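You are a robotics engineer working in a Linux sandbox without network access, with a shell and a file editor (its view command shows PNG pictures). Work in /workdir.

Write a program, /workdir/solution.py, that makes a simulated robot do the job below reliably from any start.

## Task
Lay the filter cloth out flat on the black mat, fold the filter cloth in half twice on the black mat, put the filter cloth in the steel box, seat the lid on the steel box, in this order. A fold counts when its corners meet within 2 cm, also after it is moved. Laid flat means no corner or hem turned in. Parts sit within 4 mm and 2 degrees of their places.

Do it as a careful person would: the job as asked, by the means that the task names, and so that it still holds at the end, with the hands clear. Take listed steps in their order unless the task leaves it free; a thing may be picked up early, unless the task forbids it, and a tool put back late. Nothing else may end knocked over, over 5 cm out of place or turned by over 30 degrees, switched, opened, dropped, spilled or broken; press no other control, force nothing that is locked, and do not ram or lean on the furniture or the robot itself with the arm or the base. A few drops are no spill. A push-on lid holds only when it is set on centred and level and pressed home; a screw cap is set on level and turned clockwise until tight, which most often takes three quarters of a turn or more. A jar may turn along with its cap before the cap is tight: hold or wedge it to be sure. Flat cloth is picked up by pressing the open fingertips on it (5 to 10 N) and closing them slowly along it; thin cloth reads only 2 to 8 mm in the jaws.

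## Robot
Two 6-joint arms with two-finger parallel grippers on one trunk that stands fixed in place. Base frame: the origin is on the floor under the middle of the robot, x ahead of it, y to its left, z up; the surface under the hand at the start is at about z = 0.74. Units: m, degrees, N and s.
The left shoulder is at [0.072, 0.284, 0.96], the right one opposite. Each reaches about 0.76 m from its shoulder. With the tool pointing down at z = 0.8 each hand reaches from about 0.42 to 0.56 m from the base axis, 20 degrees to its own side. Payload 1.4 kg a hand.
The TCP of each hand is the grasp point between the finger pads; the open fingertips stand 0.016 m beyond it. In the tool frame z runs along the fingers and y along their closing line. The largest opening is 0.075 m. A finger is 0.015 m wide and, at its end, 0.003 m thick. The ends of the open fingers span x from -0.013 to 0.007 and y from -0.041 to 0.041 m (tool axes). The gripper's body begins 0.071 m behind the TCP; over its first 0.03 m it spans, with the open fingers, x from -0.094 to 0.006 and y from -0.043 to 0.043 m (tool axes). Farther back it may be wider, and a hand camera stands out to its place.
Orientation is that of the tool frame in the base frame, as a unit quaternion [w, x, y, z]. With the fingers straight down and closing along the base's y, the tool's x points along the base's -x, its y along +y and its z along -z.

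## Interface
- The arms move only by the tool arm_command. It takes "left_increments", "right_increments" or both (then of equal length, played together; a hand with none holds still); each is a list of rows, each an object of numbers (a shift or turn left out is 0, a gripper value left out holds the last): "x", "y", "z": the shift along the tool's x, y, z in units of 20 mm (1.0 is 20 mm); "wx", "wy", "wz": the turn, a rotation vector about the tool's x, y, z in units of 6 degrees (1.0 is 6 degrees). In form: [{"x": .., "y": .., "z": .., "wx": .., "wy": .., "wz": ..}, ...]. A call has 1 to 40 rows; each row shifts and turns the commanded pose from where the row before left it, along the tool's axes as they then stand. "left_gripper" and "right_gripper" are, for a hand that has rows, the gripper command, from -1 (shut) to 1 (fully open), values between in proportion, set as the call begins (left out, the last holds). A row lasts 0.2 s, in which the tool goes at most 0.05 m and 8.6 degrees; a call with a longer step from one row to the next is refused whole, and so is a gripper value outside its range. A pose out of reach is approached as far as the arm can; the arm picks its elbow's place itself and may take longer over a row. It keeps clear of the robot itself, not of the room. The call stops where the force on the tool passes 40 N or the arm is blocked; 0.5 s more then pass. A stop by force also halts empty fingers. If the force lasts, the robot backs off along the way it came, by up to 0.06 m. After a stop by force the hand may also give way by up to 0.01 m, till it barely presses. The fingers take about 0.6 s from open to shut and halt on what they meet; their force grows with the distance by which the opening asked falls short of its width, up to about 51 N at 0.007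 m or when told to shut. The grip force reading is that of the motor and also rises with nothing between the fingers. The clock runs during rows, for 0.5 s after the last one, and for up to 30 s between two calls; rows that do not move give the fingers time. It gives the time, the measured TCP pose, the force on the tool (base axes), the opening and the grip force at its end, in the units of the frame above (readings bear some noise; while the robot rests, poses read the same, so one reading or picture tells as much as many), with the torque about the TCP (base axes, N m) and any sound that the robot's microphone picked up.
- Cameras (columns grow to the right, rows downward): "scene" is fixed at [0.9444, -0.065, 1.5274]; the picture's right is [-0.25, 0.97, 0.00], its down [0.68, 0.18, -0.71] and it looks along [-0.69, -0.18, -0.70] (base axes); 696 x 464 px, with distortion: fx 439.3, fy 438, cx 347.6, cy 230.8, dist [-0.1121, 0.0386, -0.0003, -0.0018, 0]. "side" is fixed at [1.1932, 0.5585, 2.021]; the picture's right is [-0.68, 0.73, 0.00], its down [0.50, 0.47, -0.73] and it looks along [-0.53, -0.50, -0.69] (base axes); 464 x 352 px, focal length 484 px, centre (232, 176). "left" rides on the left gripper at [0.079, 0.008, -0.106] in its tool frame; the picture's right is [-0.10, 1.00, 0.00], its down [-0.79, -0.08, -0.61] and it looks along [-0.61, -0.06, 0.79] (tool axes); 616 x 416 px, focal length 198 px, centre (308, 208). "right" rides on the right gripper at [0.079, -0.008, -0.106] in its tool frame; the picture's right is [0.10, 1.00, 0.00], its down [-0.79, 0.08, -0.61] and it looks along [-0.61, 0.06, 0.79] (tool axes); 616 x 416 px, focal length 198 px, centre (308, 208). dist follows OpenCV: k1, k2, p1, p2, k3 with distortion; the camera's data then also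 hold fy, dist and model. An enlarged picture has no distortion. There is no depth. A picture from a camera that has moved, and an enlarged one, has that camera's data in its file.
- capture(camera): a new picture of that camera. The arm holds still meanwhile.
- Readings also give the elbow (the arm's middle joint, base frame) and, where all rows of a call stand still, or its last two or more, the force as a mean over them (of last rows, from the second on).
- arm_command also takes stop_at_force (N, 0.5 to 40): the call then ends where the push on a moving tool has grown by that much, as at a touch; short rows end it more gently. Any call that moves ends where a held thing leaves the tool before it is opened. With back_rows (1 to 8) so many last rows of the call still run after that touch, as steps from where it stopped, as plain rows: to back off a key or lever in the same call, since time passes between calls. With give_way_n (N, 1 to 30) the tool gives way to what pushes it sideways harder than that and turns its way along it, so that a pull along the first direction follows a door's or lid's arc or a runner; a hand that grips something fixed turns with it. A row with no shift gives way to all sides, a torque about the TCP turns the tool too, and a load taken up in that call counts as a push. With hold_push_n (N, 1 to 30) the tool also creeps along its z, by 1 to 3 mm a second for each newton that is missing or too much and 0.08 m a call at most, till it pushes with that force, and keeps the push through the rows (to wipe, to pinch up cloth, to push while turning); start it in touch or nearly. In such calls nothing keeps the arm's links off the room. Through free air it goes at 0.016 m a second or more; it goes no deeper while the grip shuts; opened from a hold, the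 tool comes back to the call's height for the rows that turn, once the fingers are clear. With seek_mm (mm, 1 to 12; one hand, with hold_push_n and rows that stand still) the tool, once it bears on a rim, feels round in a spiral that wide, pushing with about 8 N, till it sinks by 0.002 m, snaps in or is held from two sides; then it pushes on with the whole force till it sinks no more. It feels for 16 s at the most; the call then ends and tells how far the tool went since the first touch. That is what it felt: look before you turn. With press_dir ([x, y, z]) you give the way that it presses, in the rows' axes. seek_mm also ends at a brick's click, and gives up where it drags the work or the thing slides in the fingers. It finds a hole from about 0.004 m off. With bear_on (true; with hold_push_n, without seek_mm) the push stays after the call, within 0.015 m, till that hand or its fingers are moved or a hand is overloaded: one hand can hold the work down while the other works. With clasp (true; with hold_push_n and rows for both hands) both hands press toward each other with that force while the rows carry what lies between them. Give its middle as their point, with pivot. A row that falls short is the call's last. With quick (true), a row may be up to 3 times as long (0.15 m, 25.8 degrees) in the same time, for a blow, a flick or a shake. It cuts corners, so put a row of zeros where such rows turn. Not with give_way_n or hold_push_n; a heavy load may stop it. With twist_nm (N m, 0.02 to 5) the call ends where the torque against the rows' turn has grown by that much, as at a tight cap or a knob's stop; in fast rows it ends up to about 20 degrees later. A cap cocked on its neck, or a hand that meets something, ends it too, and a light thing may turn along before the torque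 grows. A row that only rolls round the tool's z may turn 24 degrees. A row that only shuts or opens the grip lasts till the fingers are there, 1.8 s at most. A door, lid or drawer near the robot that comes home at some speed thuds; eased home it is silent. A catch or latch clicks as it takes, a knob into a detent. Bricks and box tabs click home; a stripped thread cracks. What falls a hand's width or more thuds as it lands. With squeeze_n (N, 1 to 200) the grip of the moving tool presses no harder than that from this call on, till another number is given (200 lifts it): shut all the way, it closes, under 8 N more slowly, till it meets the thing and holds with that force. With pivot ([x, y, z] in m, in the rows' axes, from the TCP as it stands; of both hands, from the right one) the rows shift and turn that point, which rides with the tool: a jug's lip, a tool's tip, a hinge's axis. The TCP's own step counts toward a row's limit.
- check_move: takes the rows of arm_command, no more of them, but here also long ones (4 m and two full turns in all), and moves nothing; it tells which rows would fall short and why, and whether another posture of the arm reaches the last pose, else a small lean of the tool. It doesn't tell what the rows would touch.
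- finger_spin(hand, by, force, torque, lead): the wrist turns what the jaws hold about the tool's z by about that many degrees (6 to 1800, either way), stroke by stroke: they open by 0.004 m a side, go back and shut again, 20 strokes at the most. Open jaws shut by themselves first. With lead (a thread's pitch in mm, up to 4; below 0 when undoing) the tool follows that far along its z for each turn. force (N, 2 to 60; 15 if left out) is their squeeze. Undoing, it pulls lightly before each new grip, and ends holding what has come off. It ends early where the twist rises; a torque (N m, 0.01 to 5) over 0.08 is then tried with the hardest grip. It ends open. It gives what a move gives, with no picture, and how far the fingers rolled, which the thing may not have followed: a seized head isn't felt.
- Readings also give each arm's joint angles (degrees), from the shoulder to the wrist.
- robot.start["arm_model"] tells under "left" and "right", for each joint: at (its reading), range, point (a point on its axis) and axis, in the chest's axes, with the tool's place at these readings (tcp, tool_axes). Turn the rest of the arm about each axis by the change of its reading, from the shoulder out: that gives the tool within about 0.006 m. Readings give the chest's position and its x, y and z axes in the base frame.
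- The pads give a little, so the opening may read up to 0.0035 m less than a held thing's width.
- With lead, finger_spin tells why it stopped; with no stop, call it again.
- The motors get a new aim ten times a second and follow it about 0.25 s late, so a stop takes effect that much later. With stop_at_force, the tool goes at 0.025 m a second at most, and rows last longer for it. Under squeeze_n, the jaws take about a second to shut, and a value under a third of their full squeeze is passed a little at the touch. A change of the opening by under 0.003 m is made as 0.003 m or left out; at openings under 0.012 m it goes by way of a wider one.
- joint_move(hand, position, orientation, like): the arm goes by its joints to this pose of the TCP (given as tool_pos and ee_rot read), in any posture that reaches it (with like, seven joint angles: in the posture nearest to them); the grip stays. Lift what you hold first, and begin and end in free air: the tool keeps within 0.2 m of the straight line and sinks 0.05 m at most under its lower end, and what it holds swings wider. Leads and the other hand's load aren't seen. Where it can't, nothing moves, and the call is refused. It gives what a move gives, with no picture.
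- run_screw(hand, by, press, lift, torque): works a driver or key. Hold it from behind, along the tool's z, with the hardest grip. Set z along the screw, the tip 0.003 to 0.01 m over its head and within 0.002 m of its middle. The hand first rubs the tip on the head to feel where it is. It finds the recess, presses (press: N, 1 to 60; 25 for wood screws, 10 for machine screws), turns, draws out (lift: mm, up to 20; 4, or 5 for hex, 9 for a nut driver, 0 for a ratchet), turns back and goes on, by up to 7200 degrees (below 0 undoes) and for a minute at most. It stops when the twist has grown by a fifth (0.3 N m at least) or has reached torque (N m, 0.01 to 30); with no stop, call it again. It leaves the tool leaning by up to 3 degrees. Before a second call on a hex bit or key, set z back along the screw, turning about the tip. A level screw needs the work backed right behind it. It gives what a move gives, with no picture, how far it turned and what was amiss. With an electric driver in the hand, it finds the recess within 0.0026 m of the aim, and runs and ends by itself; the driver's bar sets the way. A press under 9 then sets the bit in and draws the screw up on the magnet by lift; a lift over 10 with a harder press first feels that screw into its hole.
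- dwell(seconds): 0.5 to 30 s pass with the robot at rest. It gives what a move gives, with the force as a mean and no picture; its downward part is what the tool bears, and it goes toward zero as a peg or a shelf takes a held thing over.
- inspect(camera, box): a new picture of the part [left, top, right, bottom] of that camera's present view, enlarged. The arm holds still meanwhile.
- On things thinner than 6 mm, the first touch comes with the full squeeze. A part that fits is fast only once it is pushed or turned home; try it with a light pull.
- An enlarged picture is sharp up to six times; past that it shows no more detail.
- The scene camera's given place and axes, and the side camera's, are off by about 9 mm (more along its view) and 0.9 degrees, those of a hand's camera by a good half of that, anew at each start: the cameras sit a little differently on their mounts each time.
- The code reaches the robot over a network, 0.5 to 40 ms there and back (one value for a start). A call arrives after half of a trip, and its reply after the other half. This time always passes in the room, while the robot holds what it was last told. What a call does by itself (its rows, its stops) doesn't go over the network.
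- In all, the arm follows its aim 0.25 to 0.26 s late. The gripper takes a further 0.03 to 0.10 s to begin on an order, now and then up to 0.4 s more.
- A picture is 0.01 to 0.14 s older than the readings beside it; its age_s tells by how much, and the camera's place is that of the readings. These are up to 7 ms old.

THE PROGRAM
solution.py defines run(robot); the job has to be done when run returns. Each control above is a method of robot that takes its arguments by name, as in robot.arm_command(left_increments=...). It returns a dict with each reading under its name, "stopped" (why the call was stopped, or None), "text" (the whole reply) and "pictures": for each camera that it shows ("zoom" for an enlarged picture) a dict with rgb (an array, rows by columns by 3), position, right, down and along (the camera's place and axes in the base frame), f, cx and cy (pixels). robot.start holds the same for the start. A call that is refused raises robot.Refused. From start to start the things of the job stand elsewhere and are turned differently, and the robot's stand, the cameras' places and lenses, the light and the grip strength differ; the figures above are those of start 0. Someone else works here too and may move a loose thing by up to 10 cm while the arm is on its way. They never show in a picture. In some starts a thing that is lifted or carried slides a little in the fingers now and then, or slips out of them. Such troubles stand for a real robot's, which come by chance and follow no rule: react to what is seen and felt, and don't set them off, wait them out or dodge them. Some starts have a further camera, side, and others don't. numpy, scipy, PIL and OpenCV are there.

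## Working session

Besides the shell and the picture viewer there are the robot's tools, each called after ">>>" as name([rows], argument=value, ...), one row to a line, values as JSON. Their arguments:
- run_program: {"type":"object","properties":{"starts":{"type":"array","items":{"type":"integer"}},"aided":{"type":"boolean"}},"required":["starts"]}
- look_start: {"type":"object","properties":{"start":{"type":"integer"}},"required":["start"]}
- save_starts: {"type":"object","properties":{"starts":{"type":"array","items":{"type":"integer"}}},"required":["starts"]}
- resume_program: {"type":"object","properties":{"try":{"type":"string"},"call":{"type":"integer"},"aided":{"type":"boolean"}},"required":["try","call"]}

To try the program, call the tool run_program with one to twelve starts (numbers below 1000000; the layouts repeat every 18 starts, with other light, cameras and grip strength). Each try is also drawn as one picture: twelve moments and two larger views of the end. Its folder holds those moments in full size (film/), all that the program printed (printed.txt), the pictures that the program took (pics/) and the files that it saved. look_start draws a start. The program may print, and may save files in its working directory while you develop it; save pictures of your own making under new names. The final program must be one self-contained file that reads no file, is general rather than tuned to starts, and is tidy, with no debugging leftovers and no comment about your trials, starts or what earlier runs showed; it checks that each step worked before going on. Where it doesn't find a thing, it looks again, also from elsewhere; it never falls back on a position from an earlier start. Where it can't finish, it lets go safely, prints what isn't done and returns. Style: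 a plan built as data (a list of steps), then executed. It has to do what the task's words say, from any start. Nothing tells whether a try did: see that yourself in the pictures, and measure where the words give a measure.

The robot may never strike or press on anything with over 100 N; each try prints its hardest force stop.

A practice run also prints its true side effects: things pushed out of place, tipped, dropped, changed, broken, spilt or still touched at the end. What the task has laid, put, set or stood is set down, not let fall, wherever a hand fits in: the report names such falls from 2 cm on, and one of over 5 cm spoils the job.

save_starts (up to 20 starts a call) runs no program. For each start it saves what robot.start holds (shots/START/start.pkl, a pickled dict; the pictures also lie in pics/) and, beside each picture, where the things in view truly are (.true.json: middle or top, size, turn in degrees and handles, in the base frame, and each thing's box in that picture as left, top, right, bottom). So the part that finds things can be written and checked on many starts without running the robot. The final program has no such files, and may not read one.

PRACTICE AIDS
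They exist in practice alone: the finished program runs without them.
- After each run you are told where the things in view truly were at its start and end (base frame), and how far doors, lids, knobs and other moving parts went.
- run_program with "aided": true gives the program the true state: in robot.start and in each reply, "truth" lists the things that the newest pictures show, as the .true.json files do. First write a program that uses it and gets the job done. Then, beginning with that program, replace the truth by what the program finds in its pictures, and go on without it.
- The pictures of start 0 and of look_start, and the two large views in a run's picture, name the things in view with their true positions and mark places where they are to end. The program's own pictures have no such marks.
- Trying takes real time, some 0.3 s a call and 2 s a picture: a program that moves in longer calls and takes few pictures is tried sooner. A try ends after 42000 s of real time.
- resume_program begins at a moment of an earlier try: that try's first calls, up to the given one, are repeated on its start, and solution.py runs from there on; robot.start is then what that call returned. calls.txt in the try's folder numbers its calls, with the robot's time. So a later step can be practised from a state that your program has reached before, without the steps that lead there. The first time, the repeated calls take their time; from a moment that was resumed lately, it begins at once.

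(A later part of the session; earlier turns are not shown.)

>>> run_program(starts=[1,2,3,4,5,7,8,10,12,13,14,17], aided=true)

```text
start 1: the program crashed; ended at 0 s after 0 calls; force stops 0; side effects: none; picture: runs/018_start1/film.png
truly, at the start (base frame, m): filter cloth middle [0.336, 0.196, 0.759], its own corners [[0.384, 0.274, 0.742], [0.355, 0.116, 0.743], [0.354, 0.059, 0.743], [0.232, 0.208, 0.741]], 28% lying open; black mat top [0.43, -0.07, 0.742], turned -90.0 degrees; cloth box top [0.33, -0.387, 0.744], turned -90.0 degrees; steel lid middle [0.659, -0.388, 0.757], turned -176.0 degrees; steel box middle [0.33, -0.387, 0.765], turned -90.0 degrees
truly, at the end (base frame, m): filter cloth middle [0.336, 0.196, 0.759], its own corners [[0.384, 0.274, 0.742], [0.355, 0.116, 0.743], [0.354, 0.059, 0.743], [0.232, 0.208, 0.741]], 28% lying open; black mat top [0.43, -0.07, 0.742], turned -90.0 degrees; cloth box top [0.33, -0.387, 0.744], turned -90.0 degrees; steel lid middle [0.659, -0.388, 0.757], turned -176.0 degrees; steel box middle [0.33, -0.387, 0.765], turned -90.0 degrees
Traceback (most recent call last):
  File "solution.py", line 2154, in run
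    try: experiment(spy, rig, resumed)
         ~~~~~~~~~~^^^^^^^^^^^^^^^^^^^
  File "solution.py", line 2196, in experiment
    n=layout(spy); VARIANT['corner']=1 if n in (1,4,7,9,11,12,14,17,3,6) else -1; note(n,VARIANT)
                                                                                  ~~~~^^^^^^^^^^^
  File "solution.py", line 2136, in note
    with open('notes.txt', 'a') as f: print(f'[{SPY[0].n} {SPY[0].t:.0f}s]' if SPY else '', *[(x * 1e3).round().astype(int).tolist() if isinstance(x, np.ndarray) else f'{x:.3f}' if isinstance(x, float) else x for x in a], file=f)
                                      ~~~~~^^^^^^^^^^^^^^^^^^^^^^^^^^^^^^^^^^^^^^^^^^^^^^^^^^^^^^^^^^^^^^^^^^^^^^^^^^^^^^^^^^^^^^^^^^^^^^^^^^^^^^^^^^^^^^^^^^^^^^^^^^^^^^^^^^^^^^^^^^^^^^^^^^^^^^^^^^^^^^^^^^^^^^^^^^^^^^^^^^^^^^^^^^
TypeError: print() got an unexpected keyword argument 'file'

During handling of the above exception, another exception occurred:

Traceback (most recent call last):
  File "solution.py", line 2156, in run
    import traceback; note(traceback.format_exc())
                      ~~~~^^^^^^^^^^^^^^^^^^^^^^^^
  File "solution.py", line 2136, in note
    with open('notes.txt', 'a') as f: print(f'[{SPY[0].n} {SPY[0].t:.0f}s]' if SPY else '', *[(x * 1e3).round().astype(int).tolist() if isinstance(x, np.ndarray) else f'{x:.3f}' if isinstance(x, float) else x for x in a], file=f)
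                                      ~~~~~^^^^^^^^^^^^^^^^^^^^^^^^^^^^^^^^^^^^^^^^^^^^^^^^^^^^^^^^^^^^^^^^^^^^^^^^^^^^^^^^^^^^^^^^^^^^^^^^^^^^^^^^^^^^^^^^^^^^^^^^^^^^^^^^^^^^^^^^^^^^^^^^^^^^^^^^^^^^^^^^^^^^^^^^^^^^^^^^^^^^^^^^^^
TypeError: print() got an unexpected keyword argument 'file'

start 2: the program crashed; ended at 0 s after 0 calls; force stops 0; side effects: none; picture: runs/018_start2/film.png
truly, at the start (base frame, m): filter cloth middle [0.433, 0.255, 0.755], its own corners [[0.466, 0.332, 0.743], [0.505, 0.214, 0.741], [0.466, 0.142, 0.741], [0.308, 0.277, 0.741]], 27% lying open; black mat top [0.53, -0.07, 0.742], turned -90.0 degrees; cloth box top [0.43, -0.387, 0.744], turned -90.0 degrees; steel lid middle [0.683, -0.403, 0.757], turned -106.0 degrees; steel box middle [0.43, -0.387, 0.765], turned -90.0 degrees
truly, at the end (base frame, m): filter cloth middle [0.433, 0.255, 0.755], its own corners [[0.466, 0.332, 0.743], [0.505, 0.214, 0.741], [0.466, 0.142, 0.741], [0.308, 0.277, 0.741]], 27% lying open; black mat top [0.53, -0.07, 0.742], turned -90.0 degrees; cloth box top [0.43, -0.387, 0.744], turned -90.0 degrees; steel lid middle [0.683, -0.403, 0.757], turned -106.0 degrees; steel box middle [0.43, -0.387, 0.765], turned -90.0 degrees
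Traceback (most recent call last):
  File "solution.py", line 2154, in run
    try: experiment(spy, rig, resumed)
         ~~~~~~~~~~^^^^^^^^^^^^^^^^^^^
  File "solution.py", line 2196, in experiment
    n=layout(spy); VARIANT['corner']=1 if n in (1,4,7,9,11,12,14,17,3,6) else -1; note(n,VARIANT)
                                                                                  ~~~~^^^^^^^^^^^
  File "solution.py", line 2136, in note
    with open('notes.txt', 'a') as f: print(f'[{SPY[0].n} {SPY[0].t:.0f}s]' if SPY else '', *[(x * 1e3).round().astype(int).tolist() if isinstance(x, np.ndarray) else f'{x:.3f}' if isinstance(x, float) else x for x in a], file=f)
                                      ~~~~~^^^^^^^^^^^^^^^^^^^^^^^^^^^^^^^^^^^^^^^^^^^^^^^^^^^^^^^^^^^^^^^^^^^^^^^^^^^^^^^^^^^^^^^^^^^^^^^^^^^^^^^^^^^^^^^^^^^^^^^^^^^^^^^^^^^^^^^^^^^^^^^^^^^^^^^^^^^^^^^^^^^^^^^^^^^^^^^^^^^^^^^^^^
TypeError: print() got an unexpected keyword argument 'file'

During handling of the above exception, another exception occurred:

Traceback (most recent call last):
  File "solution.py", line 2156, in run
    import traceback; note(traceback.format_exc())
                      ~~~~^^^^^^^^^^^^^^^^^^^^^^^^
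  File "solution.py", line 2136, in note
    with open('notes.txt', 'a') as f: print(f'[{SPY[0].n} {SPY[0].t:.0f}s]' if SPY else '', *[(x * 1e3).round().astype(int).tolist() if isinstance(x, np.ndarray) else f'{x:.3f}' if isinstance(x, float) else x for x in a], file=f)
                                      ~~~~~^^^^^^^^^^^^^^^^^^^^^^^^^^^^^^^^^^^^^^^^^^^^^^^^^^^^^^^^^^^^^^^^^^^^^^^^^^^^^^^^^^^^^^^^^^^^^^^^^^^^^^^^^^^^^^^^^^^^^^^^^^^^^^^^^^^^^^^^^^^^^^^^^^^^^^^^^^^^^^^^^^^^^^^^^^^^^^^^^^^^^^^^^^
TypeError: print() got an unexpected keyword argument 'file'

start 3: the program crashed; ended at 0 s after 0 calls; force stops 0; side effects: none; picture: runs/018_start3/film.png
truly, at the start (base frame, m): filter cloth middle [0.426, 0.22, 0.758], its own corners [[0.47, 0.3, 0.743], [0.491, 0.154, 0.742], [0.448, 0.093, 0.743], [0.374, 0.223, 0.744]], 27% lying open; black mat top [0.53, -0.07, 0.742], turned -90.0 degrees; cloth box top [0.43, -0.387, 0.744], turned -90.0 degrees; steel lid middle [0.705, -0.352, 0.758], turned -28.0 degrees; steel box middle [0.43, -0.387, 0.765], turned -90.0 degrees
truly, at the end (base frame, m): filter cloth middle [0.426, 0.22, 0.758], its own corners [[0.47, 0.3, 0.743], [0.491, 0.154, 0.742], [0.448, 0.093, 0.743], [0.374, 0.223, 0.744]], 27% lying open; black mat top [0.53, -0.07, 0.742], turned -90.0 degrees; cloth box top [0.43, -0.387, 0.744], turned -90.0 degrees; steel lid middle [0.705, -0.352, 0.758], turned -28.0 degrees; steel box middle [0.43, -0.387, 0.765], turned -90.0 degrees
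Traceback (most recent call last):
  File "solution.py", line 2154, in run
    try: experiment(spy, rig, resumed)
         ~~~~~~~~~~^^^^^^^^^^^^^^^^^^^
  File "solution.py", line 2196, in experiment
    n=layout(spy); VARIANT['corner']=1 if n in (1,4,7,9,11,12,14,17,3,6) else -1; note(n,VARIANT)
                                                                                  ~~~~^^^^^^^^^^^
  File "solution.py", line 2136, in note
    with open('notes.txt', 'a') as f: print(f'[{SPY[0].n} {SPY[0].t:.0f}s]' if SPY else '', *[(x * 1e3).round().astype(int).tolist() if isinstance(x, np.ndarray) else f'{x:.3f}' if isinstance(x, float) else x for x in a], file=f)
                                      ~~~~~^^^^^^^^^^^^^^^^^^^^^^^^^^^^^^^^^^^^^^^^^^^^^^^^^^^^^^^^^^^^^^^^^^^^^^^^^^^^^^^^^^^^^^^^^^^^^^^^^^^^^^^^^^^^^^^^^^^^^^^^^^^^^^^^^^^^^^^^^^^^^^^^^^^^^^^^^^^^^^^^^^^^^^^^^^^^^^^^^^^^^^^^^^
TypeError: print() got an unexpected keyword argument 'file'

During handling of the above exception, another exception occurred:

Traceback (most recent call last):
  File "solution.py", line 2156, in run
    import traceback; note(traceback.format_exc())
                      ~~~~^^^^^^^^^^^^^^^^^^^^^^^^
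  File "solution.py", line 2136, in note
    with open('notes.txt', 'a') as f: print(f'[{SPY[0].n} {SPY[0].t:.0f}s]' if SPY else '', *[(x * 1e3).round().astype(int).tolist() if isinstance(x, np.ndarray) else f'{x:.3f}' if isinstance(x, float) else x for x in a], file=f)
                                      ~~~~~^^^^^^^^^^^^^^^^^^^^^^^^^^^^^^^^^^^^^^^^^^^^^^^^^^^^^^^^^^^^^^^^^^^^^^^^^^^^^^^^^^^^^^^^^^^^^^^^^^^^^^^^^^^^^^^^^^^^^^^^^^^^^^^^^^^^^^^^^^^^^^^^^^^^^^^^^^^^^^^^^^^^^^^^^^^^^^^^^^^^^^^^^^
TypeError: print() got an unexpected keyword argument 'file'

start 4: the program crashed; ended at 0 s after 0 calls; force stops 0; side effects: none; picture: runs/018_start4/film.png
truly, at the start (base frame, m): filter cloth middle [0.426, 0.224, 0.759], its own corners [[0.469, 0.3, 0.742], [0.477, 0.153, 0.749], [0.457, 0.109, 0.743], [0.357, 0.251, 0.741]], 27% lying open; black mat top [0.53, -0.07, 0.742], turned -90.0 degrees; cloth box top [0.43, -0.387, 0.744], turned -90.0 degrees; steel lid middle [0.706, -0.343, 0.758], turned 3.0 degrees; steel box middle [0.43, -0.387, 0.765], turned -90.0 degrees
truly, at the end (base frame, m): filter cloth middle [0.426, 0.224, 0.759], its own corners [[0.469, 0.3, 0.742], [0.477, 0.153, 0.749], [0.457, 0.109, 0.743], [0.357, 0.251, 0.741]], 27% lying open; black mat top [0.53, -0.07, 0.742], turned -90.0 degrees; cloth box top [0.43, -0.387, 0.744], turned -90.0 degrees; steel lid middle [0.706, -0.343, 0.758], turned 3.0 degrees; steel box middle [0.43, -0.387, 0.765], turned -90.0 degrees
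Traceback (most recent call last):
  File "solution.py", line 2154, in run
    try: experiment(spy, rig, resumed)
         ~~~~~~~~~~^^^^^^^^^^^^^^^^^^^
  File "solution.py", line 2196, in experiment
    n=layout(spy); VARIANT['corner']=1 if n in (1,4,7,9,11,12,14,17,3,6) else -1; note(n,VARIANT)
                                                                                  ~~~~^^^^^^^^^^^
  File "solution.py", line 2136, in note
    with open('notes.txt', 'a') as f: print(f'[{SPY[0].n} {SPY[0].t:.0f}s]' if SPY else '', *[(x * 1e3).round().astype(int).tolist() if isinstance(x, np.ndarray) else f'{x:.3f}' if isinstance(x, float) else x for x in a], file=f)
                                      ~~~~~^^^^^^^^^^^^^^^^^^^^^^^^^^^^^^^^^^^^^^^^^^^^^^^^^^^^^^^^^^^^^^^^^^^^^^^^^^^^^^^^^^^^^^^^^^^^^^^^^^^^^^^^^^^^^^^^^^^^^^^^^^^^^^^^^^^^^^^^^^^^^^^^^^^^^^^^^^^^^^^^^^^^^^^^^^^^^^^^^^^^^^^^^^
TypeError: print() got an unexpected keyword argument 'file'

During handling of the above exception, another exception occurred:

Traceback (most recent call last):
  File "solution.py", line 2156, in run
    import traceback; note(traceback.format_exc())
                      ~~~~^^^^^^^^^^^^^^^^^^^^^^^^
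  File "solution.py", line 2136, in note
    with open('notes.txt', 'a') as f: print(f'[{SPY[0].n} {SPY[0].t:.0f}s]' if SPY else '', *[(x * 1e3).round().astype(int).tolist() if isinstance(x, np.ndarray) else f'{x:.3f}' if isinstance(x, float) else x for x in a], file=f)
                                      ~~~~~^^^^^^^^^^^^^^^^^^^^^^^^^^^^^^^^^^^^^^^^^^^^^^^^^^^^^^^^^^^^^^^^^^^^^^^^^^^^^^^^^^^^^^^^^^^^^^^^^^^^^^^^^^^^^^^^^^^^^^^^^^^^^^^^^^^^^^^^^^^^^^^^^^^^^^^^^^^^^^^^^^^^^^^^^^^^^^^^^^^^^^^^^^
TypeError: print() got an unexpected keyword argument 'file'

start 5: the program crashed; ended at 0 s after 0 calls; force stops 0; side effects: none; picture: runs/018_start5/film.png
truly, at the start (base frame, m): filter cloth middle [0.428, 0.245, 0.755], its own corners [[0.451, 0.319, 0.742], [0.494, 0.209, 0.741], [0.464, 0.128, 0.743], [0.287, 0.281, 0.741]], 29% lying open; black mat top [0.48, -0.02, 0.742], turned -90.0 degrees; cloth box top [0.38, -0.337, 0.744], turned -90.0 degrees; steel lid middle [0.647, -0.348, 0.757], turned 171.0 degrees; steel box middle [0.38, -0.337, 0.765], turned -90.0 degrees
truly, at the end (base frame, m): filter cloth middle [0.428, 0.245, 0.755], its own corners [[0.451, 0.319, 0.742], [0.494, 0.209, 0.741], [0.464, 0.128, 0.743], [0.287, 0.281, 0.741]], 29% lying open; black mat top [0.48, -0.02, 0.742], turned -90.0 degrees; cloth box top [0.38, -0.337, 0.744], turned -90.0 degrees; steel lid middle [0.647, -0.348, 0.757], turned 171.0 degrees; steel box middle [0.38, -0.337, 0.765], turned -90.0 degrees
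Traceback (most recent call last):
  File "solution.py", line 2154, in run
    try: experiment(spy, rig, resumed)
         ~~~~~~~~~~^^^^^^^^^^^^^^^^^^^
  File "solution.py", line 2196, in experiment
    n=layout(spy); VARIANT['corner']=1 if n in (1,4,7,9,11,12,14,17,3,6) else -1; note(n,VARIANT)
                                                                                  ~~~~^^^^^^^^^^^
  File "solution.py", line 2136, in note
    with open('notes.txt', 'a') as f: print(f'[{SPY[0].n} {SPY[0].t:.0f}s]' if SPY else '', *[(x * 1e3).round().astype(int).tolist() if isinstance(x, np.ndarray) else f'{x:.3f}' if isinstance(x, float) else x for x in a], file=f)
                                      ~~~~~^^^^^^^^^^^^^^^^^^^^^^^^^^^^^^^^^^^^^^^^^^^^^^^^^^^^^^^^^^^^^^^^^^^^^^^^^^^^^^^^^^^^^^^^^^^^^^^^^^^^^^^^^^^^^^^^^^^^^^^^^^^^^^^^^^^^^^^^^^^^^^^^^^^^^^^^^^^^^^^^^^^^^^^^^^^^^^^^^^^^^^^^^^
TypeError: print() got an unexpected keyword argument 'file'

During handling of the above exception, another exception occurred:

Traceback (most recent call last):
  File "solution.py", line 2156, in run
    import traceback; note(traceback.format_exc())
                      ~~~~^^^^^^^^^^^^^^^^^^^^^^^^
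  File "solution.py", line 2136, in note
    with open('notes.txt', 'a') as f: print(f'[{SPY[0].n} {SPY[0].t:.0f}s]' if SPY else '', *[(x * 1e3).round().astype(int).tolist() if isinstance(x, np.ndarray) else f'{x:.3f}' if isinstance(x, float) else x for x in a], file=f)
                                      ~~~~~^^^^^^^^^^^^^^^^^^^^^^^^^^^^^^^^^^^^^^^^^^^^^^^^^^^^^^^^^^^^^^^^^^^^^^^^^^^^^^^^^^^^^^^^^^^^^^^^^^^^^^^^^^^^^^^^^^^^^^^^^^^^^^^^^^^^^^^^^^^^^^^^^^^^^^^^^^^^^^^^^^^^^^^^^^^^^^^^^^^^^^^^^^
TypeError: print() got an unexpected keyword argument 'file'

start 7: the program crashed; ended at 0 s after 0 calls; force stops 0; side effects: none; picture: runs/018_start7/film.png
truly, at the start (base frame, m): filter cloth middle [0.343, 0.367, 0.756], its own corners [[0.364, 0.458, 0.742], [0.421, 0.341, 0.741], [0.404, 0.249, 0.741], [0.205, 0.378, 0.741]], 30% lying open; black mat top [0.43, 0.03, 0.742], turned -90.0 degrees; cloth box top [0.33, -0.287, 0.744], turned -90.0 degrees; steel lid middle [0.623, -0.29, 0.757], turned -103.0 degrees; steel box middle [0.33, -0.287, 0.765], turned -90.0 degrees
truly, at the end (base frame, m): filter cloth middle [0.343, 0.367, 0.756], its own corners [[0.364, 0.458, 0.742], [0.421, 0.341, 0.741], [0.404, 0.249, 0.741], [0.205, 0.378, 0.741]], 30% lying open; black mat top [0.43, 0.03, 0.742], turned -90.0 degrees; cloth box top [0.33, -0.287, 0.744], turned -90.0 degrees; steel lid middle [0.623, -0.29, 0.757], turned -103.0 degrees; steel box middle [0.33, -0.287, 0.765], turned -90.0 degrees
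Traceback (most recent call last):
  File "solution.py", line 2154, in run
    try: experiment(spy, rig, resumed)
         ~~~~~~~~~~^^^^^^^^^^^^^^^^^^^
  File "solution.py", line 2196, in experiment
    n=layout(spy); VARIANT['corner']=1 if n in (1,4,7,9,11,12,14,17,3,6) else -1; note(n,VARIANT)
                                                                                  ~~~~^^^^^^^^^^^
  File "solution.py", line 2136, in note
    with open('notes.txt', 'a') as f: print(f'[{SPY[0].n} {SPY[0].t:.0f}s]' if SPY else '', *[(x * 1e3).round().astype(int).tolist() if isinstance(x, np.ndarray) else f'{x:.3f}' if isinstance(x, float) else x for x in a], file=f)
                                      ~~~~~^^^^^^^^^^^^^^^^^^^^^^^^^^^^^^^^^^^^^^^^^^^^^^^^^^^^^^^^^^^^^^^^^^^^^^^^^^^^^^^^^^^^^^^^^^^^^^^^^^^^^^^^^^^^^^^^^^^^^^^^^^^^^^^^^^^^^^^^^^^^^^^^^^^^^^^^^^^^^^^^^^^^^^^^^^^^^^^^^^^^^^^^^^
TypeError: print() got an unexpected keyword argument 'file'

During handling of the above exception, another exception occurred:

Traceback (most recent call last):
  File "solution.py", line 2156, in run
    import traceback; note(traceback.format_exc())
                      ~~~~^^^^^^^^^^^^^^^^^^^^^^^^
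  File "solution.py", line 2136, in note
    with open('notes.txt', 'a') as f: print(f'[{SPY[0].n} {SPY[0].t:.0f}s]' if SPY else '', *[(x * 1e3).round().astype(int).tolist() if isinstance(x, np.ndarray) else f'{x:.3f}' if isinstance(x, float) else x for x in a], file=f)
                                      ~~~~~^^^^^^^^^^^^^^^^^^^^^^^^^^^^^^^^^^^^^^^^^^^^^^^^^^^^^^^^^^^^^^^^^^^^^^^^^^^^^^^^^^^^^^^^^^^^^^^^^^^^^^^^^^^^^^^^^^^^^^^^^^^^^^^^^^^^^^^^^^^^^^^^^^^^^^^^^^^^^^^^^^^^^^^^^^^^^^^^^^^^^^^^^^
TypeError: print() got an unexpected keyword argument 'file'

start 8: the program crashed; ended at 0 s after 0 calls; force stops 0; side effects: none; picture: runs/018_start8/film.png
truly, at the start (base frame, m): filter cloth middle [0.433, 0.312, 0.757], its own corners [[0.473, 0.395, 0.742], [0.509, 0.26, 0.744], [0.479, 0.2, 0.743], [0.339, 0.329, 0.741]], 28% lying open; black mat top [0.48, 0.03, 0.742], turned -90.0 degrees; cloth box top [0.38, -0.287, 0.744], turned -90.0 degrees; steel lid middle [0.678, -0.251, 0.758], turned -132.0 degrees; steel box middle [0.38, -0.287, 0.765], turned -90.0 degrees
truly, at the end (base frame, m): filter cloth middle [0.433, 0.312, 0.757], its own corners [[0.473, 0.395, 0.742], [0.509, 0.26, 0.744], [0.479, 0.2, 0.743], [0.339, 0.329, 0.741]], 28% lying open; black mat top [0.48, 0.03, 0.742], turned -90.0 degrees; cloth box top [0.38, -0.287, 0.744], turned -90.0 degrees; steel lid middle [0.678, -0.251, 0.758], turned -132.0 degrees; steel box middle [0.38, -0.287, 0.765], turned -90.0 degrees
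Traceback (most recent call last):
  File "solution.py", line 2154, in run
    try: experiment(spy, rig, resumed)
         ~~~~~~~~~~^^^^^^^^^^^^^^^^^^^
  File "solution.py", line 2196, in experiment
    n=layout(spy); VARIANT['corner']=1 if n in (1,4,7,9,11,12,14,17,3,6) else -1; note(n,VARIANT)
                                                                                  ~~~~^^^^^^^^^^^
  File "solution.py", line 2136, in note
    with open('notes.txt', 'a') as f: print(f'[{SPY[0].n} {SPY[0].t:.0f}s]' if SPY else '', *[(x * 1e3).round().astype(int).tolist() if isinstance(x, np.ndarray) else f'{x:.3f}' if isinstance(x, float) else x for x in a], file=f)
                                      ~~~~~^^^^^^^^^^^^^^^^^^^^^^^^^^^^^^^^^^^^^^^^^^^^^^^^^^^^^^^^^^^^^^^^^^^^^^^^^^^^^^^^^^^^^^^^^^^^^^^^^^^^^^^^^^^^^^^^^^^^^^^^^^^^^^^^^^^^^^^^^^^^^^^^^^^^^^^^^^^^^^^^^^^^^^^^^^^^^^^^^^^^^^^^^^
TypeError: print() got an unexpected keyword argument 'file'

During handling of the above exception, another exception occurred:

Traceback (most recent call last):
  File "solution.py", line 2156, in run
    import traceback; note(traceback.format_exc())
                      ~~~~^^^^^^^^^^^^^^^^^^^^^^^^
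  File "solution.py", line 2136, in note
    with open('notes.txt', 'a') as f: print(f'[{SPY[0].n} {SPY[0].t:.0f}s]' if SPY else '', *[(x * 1e3).round().astype(int).tolist() if isinstance(x, np.ndarray) else f'{x:.3f}' if isinstance(x, float) else x for x in a], file=f)
                                      ~~~~~^^^^^^^^^^^^^^^^^^^^^^^^^^^^^^^^^^^^^^^^^^^^^^^^^^^^^^^^^^^^^^^^^^^^^^^^^^^^^^^^^^^^^^^^^^^^^^^^^^^^^^^^^^^^^^^^^^^^^^^^^^^^^^^^^^^^^^^^^^^^^^^^^^^^^^^^^^^^^^^^^^^^^^^^^^^^^^^^^^^^^^^^^^
TypeError: print() got an unexpected keyword argument 'file'

start 10: the program crashed; ended at 0 s after 0 calls; force stops 0; side effects: none; picture: runs/018_start10/film.png
truly, at the start (base frame, m): filter cloth middle [0.313, 0.327, 0.757], its own corners [[0.341, 0.419, 0.743], [0.386, 0.278, 0.741], [0.375, 0.209, 0.743], [0.198, 0.303, 0.741]], 27% lying open; black mat top [0.43, 0.03, 0.742], turned -90.0 degrees; cloth box top [0.33, -0.287, 0.744], turned -90.0 degrees; steel lid middle [0.639, -0.254, 0.758], turned 104.0 degrees; steel box middle [0.33, -0.287, 0.765], turned -90.0 degrees
truly, at the end (base frame, m): filter cloth middle [0.313, 0.327, 0.757], its own corners [[0.341, 0.419, 0.743], [0.386, 0.278, 0.741], [0.375, 0.209, 0.743], [0.198, 0.303, 0.741]], 27% lying open; black mat top [0.43, 0.03, 0.742], turned -90.0 degrees; cloth box top [0.33, -0.287, 0.744], turned -90.0 degrees; steel lid middle [0.639, -0.254, 0.758], turned 104.0 degrees; steel box middle [0.33, -0.287, 0.765], turned -90.0 degrees
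Traceback (most recent call last):
  File "solution.py", line 2154, in run
    try: experiment(spy, rig, resumed)
         ~~~~~~~~~~^^^^^^^^^^^^^^^^^^^
  File "solution.py", line 2196, in experiment
    n=layout(spy); VARIANT['corner']=1 if n in (1,4,7,9,11,12,14,17,3,6) else -1; note(n,VARIANT)
                                                                                  ~~~~^^^^^^^^^^^
  File "solution.py", line 2136, in note
    with open('notes.txt', 'a') as f: print(f'[{SPY[0].n} {SPY[0].t:.0f}s]' if SPY else '', *[(x * 1e3).round().astype(int).tolist() if isinstance(x, np.ndarray) else f'{x:.3f}' if isinstance(x, float) else x for x in a], file=f)
                                      ~~~~~^^^^^^^^^^^^^^^^^^^^^^^^^^^^^^^^^^^^^^^^^^^^^^^^^^^^^^^^^^^^^^^^^^^^^^^^^^^^^^^^^^^^^^^^^^^^^^^^^^^^^^^^^^^^^^^^^^^^^^^^^^^^^^^^^^^^^^^^^^^^^^^^^^^^^^^^^^^^^^^^^^^^^^^^^^^^^^^^^^^^^^^^^^
TypeError: print() got an unexpected keyword argument 'file'

During handling of the above exception, another exception occurred:

Traceback (most recent call last):
  File "solution.py", line 2156, in run
    import traceback; note(traceback.format_exc())
                      ~~~~^^^^^^^^^^^^^^^^^^^^^^^^
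  File "solution.py", line 2136, in note
    with open('notes.txt', 'a') as f: print(f'[{SPY[0].n} {SPY[0].t:.0f}s]' if SPY else '', *[(x * 1e3).round().astype(int).tolist() if isinstance(x, np.ndarray) else f'{x:.3f}' if isinstance(x, float) else x for x in a], file=f)
                                      ~~~~~^^^^^^^^^^^^^^^^^^^^^^^^^^^^^^^^^^^^^^^^^^^^^^^^^^^^^^^^^^^^^^^^^^^^^^^^^^^^^^^^^^^^^^^^^^^^^^^^^^^^^^^^^^^^^^^^^^^^^^^^^^^^^^^^^^^^^^^^^^^^^^^^^^^^^^^^^^^^^^^^^^^^^^^^^^^^^^^^^^^^^^^^^^
TypeError: print() got an unexpected keyword argument 'file'

start 12: the program crashed; ended at 0 s after 0 calls; force stops 0; side effects: none; picture: runs/018_start12/film.png
truly, at the start (base frame, m): filter cloth middle [0.421, 0.213, 0.758], its own corners [[0.411, 0.322, 0.744], [0.511, 0.198, 0.753], [0.506, 0.154, 0.751], [0.361, 0.16, 0.743]], 28% lying open; black mat top [0.48, -0.02, 0.742], turned -90.0 degrees; cloth box top [0.38, -0.337, 0.744], turned -90.0 degrees; steel lid middle [0.667, -0.355, 0.757], turned -13.0 degrees; steel box middle [0.38, -0.337, 0.765], turned -90.0 degrees
truly, at the end (base frame, m): filter cloth middle [0.421, 0.213, 0.758], its own corners [[0.411, 0.322, 0.744], [0.511, 0.198, 0.753], [0.506, 0.154, 0.751], [0.361, 0.16, 0.743]], 28% lying open; black mat top [0.48, -0.02, 0.742], turned -90.0 degrees; cloth box top [0.38, -0.337, 0.744], turned -90.0 degrees; steel lid middle [0.667, -0.355, 0.757], turned -13.0 degrees; steel box middle [0.38, -0.337, 0.765], turned -90.0 degrees
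Traceback (most recent call last):
  File "solution.py", line 2154, in run
    try: experiment(spy, rig, resumed)
         ~~~~~~~~~~^^^^^^^^^^^^^^^^^^^
  File "solution.py", line 2196, in experiment
    n=layout(spy); VARIANT['corner']=1 if n in (1,4,7,9,11,12,14,17,3,6) else -1; note(n,VARIANT)
                                                                                  ~~~~^^^^^^^^^^^
  File "solution.py", line 2136, in note
    with open('notes.txt', 'a') as f: print(f'[{SPY[0].n} {SPY[0].t:.0f}s]' if SPY else '', *[(x * 1e3).round().astype(int).tolist() if isinstance(x, np.ndarray) else f'{x:.3f}' if isinstance(x, float) else x for x in a], file=f)
                                      ~~~~~^^^^^^^^^^^^^^^^^^^^^^^^^^^^^^^^^^^^^^^^^^^^^^^^^^^^^^^^^^^^^^^^^^^^^^^^^^^^^^^^^^^^^^^^^^^^^^^^^^^^^^^^^^^^^^^^^^^^^^^^^^^^^^^^^^^^^^^^^^^^^^^^^^^^^^^^^^^^^^^^^^^^^^^^^^^^^^^^^^^^^^^^^^
TypeError: print() got an unexpected keyword argument 'file'

During handling of the above exception, another exception occurred:

Traceback (most recent call last):
  File "solution.py", line 2156, in run
    import traceback; note(traceback.format_exc())
                      ~~~~^^^^^^^^^^^^^^^^^^^^^^^^
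  File "solution.py", line 2136, in note
    with open('notes.txt', 'a') as f: print(f'[{SPY[0].n} {SPY[0].t:.0f}s]' if SPY else '', *[(x * 1e3).round().astype(int).tolist() if isinstance(x, np.ndarray) else f'{x:.3f}' if isinstance(x, float) else x for x in a], file=f)
                                      ~~~~~^^^^^^^^^^^^^^^^^^^^^^^^^^^^^^^^^^^^^^^^^^^^^^^^^^^^^^^^^^^^^^^^^^^^^^^^^^^^^^^^^^^^^^^^^^^^^^^^^^^^^^^^^^^^^^^^^^^^^^^^^^^^^^^^^^^^^^^^^^^^^^^^^^^^^^^^^^^^^^^^^^^^^^^^^^^^^^^^^^^^^^^^^^
TypeError: print() got an unexpected keyword argument 'file'

start 13: the program crashed; ended at 0 s after 0 calls; force stops 0; side effects: none; picture: runs/018_start13/film.png
truly, at the start (base frame, m): filter cloth middle [0.429, 0.252, 0.758], its own corners [[0.464, 0.34, 0.743], [0.502, 0.197, 0.741], [0.467, 0.133, 0.743], [0.354, 0.272, 0.741]], 25% lying open; black mat top [0.48, -0.02, 0.742], turned -90.0 degrees; cloth box top [0.38, -0.337, 0.744], turned -90.0 degrees; steel lid middle [0.643, -0.302, 0.758], turned -8.0 degrees; steel box middle [0.38, -0.337, 0.765], turned -90.0 degrees
truly, at the end (base frame, m): filter cloth middle [0.429, 0.252, 0.758], its own corners [[0.464, 0.34, 0.743], [0.502, 0.197, 0.741], [0.467, 0.133, 0.743], [0.354, 0.272, 0.741]], 25% lying open; black mat top [0.48, -0.02, 0.742], turned -90.0 degrees; cloth box top [0.38, -0.337, 0.744], turned -90.0 degrees; steel lid middle [0.643, -0.302, 0.758], turned -8.0 degrees; steel box middle [0.38, -0.337, 0.765], turned -90.0 degrees
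Traceback (most recent call last):
  File "solution.py", line 2154, in run
    try: experiment(spy, rig, resumed)
         ~~~~~~~~~~^^^^^^^^^^^^^^^^^^^
  File "solution.py", line 2196, in experiment
    n=layout(spy); VARIANT['corner']=1 if n in (1,4,7,9,11,12,14,17,3,6) else -1; note(n,VARIANT)
                                                                                  ~~~~^^^^^^^^^^^
  File "solution.py", line 2136, in note
    with open('notes.txt', 'a') as f: print(f'[{SPY[0].n} {SPY[0].t:.0f}s]' if SPY else '', *[(x * 1e3).round().astype(int).tolist() if isinstance(x, np.ndarray) else f'{x:.3f}' if isinstance(x, float) else x for x in a], file=f)
                                      ~~~~~^^^^^^^^^^^^^^^^^^^^^^^^^^^^^^^^^^^^^^^^^^^^^^^^^^^^^^^^^^^^^^^^^^^^^^^^^^^^^^^^^^^^^^^^^^^^^^^^^^^^^^^^^^^^^^^^^^^^^^^^^^^^^^^^^^^^^^^^^^^^^^^^^^^^^^^^^^^^^^^^^^^^^^^^^^^^^^^^^^^^^^^^^^
TypeError: print() got an unexpected keyword argument 'file'

During handling of the above exception, another exception occurred:

Traceback (most recent call last):
  File "solution.py", line 2156, in run
    import traceback; note(traceback.format_exc())
                      ~~~~^^^^^^^^^^^^^^^^^^^^^^^^
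  File "solution.py", line 2136, in note
    with open('notes.txt', 'a') as f: print(f'[{SPY[0].n} {SPY[0].t:.0f}s]' if SPY else '', *[(x * 1e3).round().astype(int).tolist() if isinstance(x, np.ndarray) else f'{x:.3f}' if isinstance(x, float) else x for x in a], file=f)
                                      ~~~~~^^^^^^^^^^^^^^^^^^^^^^^^^^^^^^^^^^^^^^^^^^^^^^^^^^^^^^^^^^^^^^^^^^^^^^^^^^^^^^^^^^^^^^^^^^^^^^^^^^^^^^^^^^^^^^^^^^^^^^^^^^^^^^^^^^^^^^^^^^^^^^^^^^^^^^^^^^^^^^^^^^^^^^^^^^^^^^^^^^^^^^^^^^
TypeError: print() got an unexpected keyword argument 'file'

start 14: the program crashed; ended at 0 s after 0 calls; force stops 0; side effects: none; picture: runs/018_start14/film.png
truly, at the start (base frame, m): filter cloth middle [0.302, 0.295, 0.757], its own corners [[0.348, 0.389, 0.743], [0.377, 0.239, 0.759], [0.358, 0.192, 0.741], [0.203, 0.298, 0.741]], 29% lying open; black mat top [0.43, -0.07, 0.742], turned -90.0 degrees; cloth box top [0.33, -0.387, 0.744], turned -90.0 degrees; steel lid middle [0.608, -0.395, 0.757], turned 176.0 degrees; steel box middle [0.33, -0.387, 0.765], turned -90.0 degrees
truly, at the end (base frame, m): filter cloth middle [0.302, 0.295, 0.757], its own corners [[0.348, 0.389, 0.743], [0.377, 0.239, 0.759], [0.358, 0.192, 0.741], [0.203, 0.298, 0.741]], 29% lying open; black mat top [0.43, -0.07, 0.742], turned -90.0 degrees; cloth box top [0.33, -0.387, 0.744], turned -90.0 degrees; steel lid middle [0.608, -0.395, 0.757], turned 176.0 degrees; steel box middle [0.33, -0.387, 0.765], turned -90.0 degrees
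Traceback (most recent call last):
  File "solution.py", line 2154, in run
    try: experiment(spy, rig, resumed)
         ~~~~~~~~~~^^^^^^^^^^^^^^^^^^^
  File "solution.py", line 2196, in experiment
    n=layout(spy); VARIANT['corner']=1 if n in (1,4,7,9,11,12,14,17,3,6) else -1; note(n,VARIANT)
                                                                                  ~~~~^^^^^^^^^^^
  File "solution.py", line 2136, in note
    with open('notes.txt', 'a') as f: print(f'[{SPY[0].n} {SPY[0].t:.0f}s]' if SPY else '', *[(x * 1e3).round().astype(int).tolist() if isinstance(x, np.ndarray) else f'{x:.3f}' if isinstance(x, float) else x for x in a], file=f)
                                      ~~~~~^^^^^^^^^^^^^^^^^^^^^^^^^^^^^^^^^^^^^^^^^^^^^^^^^^^^^^^^^^^^^^^^^^^^^^^^^^^^^^^^^^^^^^^^^^^^^^^^^^^^^^^^^^^^^^^^^^^^^^^^^^^^^^^^^^^^^^^^^^^^^^^^^^^^^^^^^^^^^^^^^^^^^^^^^^^^^^^^^^^^^^^^^^
TypeError: print() got an unexpected keyword argument 'file'

During handling of the above exception, another exception occurred:

Traceback (most recent call last):
  File "solution.py", line 2156, in run
    import traceback; note(traceback.format_exc())
                      ~~~~^^^^^^^^^^^^^^^^^^^^^^^^
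  File "solution.py", line 2136, in note
    with open('notes.txt', 'a') as f: print(f'[{SPY[0].n} {SPY[0].t:.0f}s]' if SPY else '', *[(x * 1e3).round().astype(int).tolist() if isinstance(x, np.ndarray) else f'{x:.3f}' if isinstance(x, float) else x for x in a], file=f)
                                      ~~~~~^^^^^^^^^^^^^^^^^^^^^^^^^^^^^^^^^^^^^^^^^^^^^^^^^^^^^^^^^^^^^^^^^^^^^^^^^^^^^^^^^^^^^^^^^^^^^^^^^^^^^^^^^^^^^^^^^^^^^^^^^^^^^^^^^^^^^^^^^^^^^^^^^^^^^^^^^^^^^^^^^^^^^^^^^^^^^^^^^^^^^^^^^^
TypeError: print() got an unexpected keyword argument 'file'

start 17: the program crashed; ended at 0 s after 0 calls; force stops 0; side effects: none; picture: runs/018_start17/film.png
truly, at the start (base frame, m): filter cloth middle [0.399, 0.304, 0.757], its own corners [[0.391, 0.382, 0.743], [0.477, 0.292, 0.741], [0.479, 0.201, 0.743], [0.255, 0.291, 0.741]], 29% lying open; black mat top [0.48, 0.03, 0.742], turned -90.0 degrees; cloth box top [0.38, -0.287, 0.744], turned -90.0 degrees; steel lid middle [0.642, -0.254, 0.758], turned -76.0 degrees; steel box middle [0.38, -0.287, 0.765], turned -90.0 degrees
truly, at the end (base frame, m): filter cloth middle [0.399, 0.304, 0.757], its own corners [[0.391, 0.382, 0.743], [0.477, 0.292, 0.741], [0.479, 0.201, 0.743], [0.255, 0.291, 0.741]], 29% lying open; black mat top [0.48, 0.03, 0.742], turned -90.0 degrees; cloth box top [0.38, -0.287, 0.744], turned -90.0 degrees; steel lid middle [0.642, -0.254, 0.758], turned -76.0 degrees; steel box middle [0.38, -0.287, 0.765], turned -90.0 degrees
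Traceback (most recent call last):
  File "solution.py", line 2154, in run
    try: experiment(spy, rig, resumed)
         ~~~~~~~~~~^^^^^^^^^^^^^^^^^^^
  File "solution.py", line 2196, in experiment
    n=layout(spy); VARIANT['corner']=1 if n in (1,4,7,9,11,12,14,17,3,6) else -1; note(n,VARIANT)
                                                                                  ~~~~^^^^^^^^^^^
  File "solution.py", line 2136, in note
    with open('notes.txt', 'a') as f: print(f'[{SPY[0].n} {SPY[0].t:.0f}s]' if SPY else '', *[(x * 1e3).round().astype(int).tolist() if isinstance(x, np.ndarray) else f'{x:.3f}' if isinstance(x, float) else x for x in a], file=f)
                                      ~~~~~^^^^^^^^^^^^^^^^^^^^^^^^^^^^^^^^^^^^^^^^^^^^^^^^^^^^^^^^^^^^^^^^^^^^^^^^^^^^^^^^^^^^^^^^^^^^^^^^^^^^^^^^^^^^^^^^^^^^^^^^^^^^^^^^^^^^^^^^^^^^^^^^^^^^^^^^^^^^^^^^^^^^^^^^^^^^^^^^^^^^^^^^^^
TypeError: print() got an unexpected keyword argument 'file'

During handling of the above exception, another exception occurred:

Traceback (most recent call last):
  File "solution.py", line 2156, in run
    import traceback; note(traceback.format_exc())
                      ~~~~^^^^^^^^^^^^^^^^^^^^^^^^
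  File "solution.py", line 2136, in note
    with open('notes.txt', 'a') as f: print(f'[{SPY[0].n} {SPY[0].t:.0f}s]' if SPY else '', *[(x * 1e3).round().astype(int).tolist() if isinstance(x, np.ndarray) else f'{x:.3f}' if isinstance(x, float) else x for x in a], file=f)
                                      ~~~~~^^^^^^^^^^^^^^^^^^^^^^^^^^^^^^^^^^^^^^^^^^^^^^^^^^^^^^^^^^^^^^^^^^^^^^^^^^^^^^^^^^^^^^^^^^^^^^^^^^^^^^^^^^^^^^^^^^^^^^^^^^^^^^^^^^^^^^^^^^^^^^^^^^^^^^^^^^^^^^^^^^^^^^^^^^^^^^^^^^^^^^^^^^
TypeError: print() got an unexpected keyword argument 'file'
```

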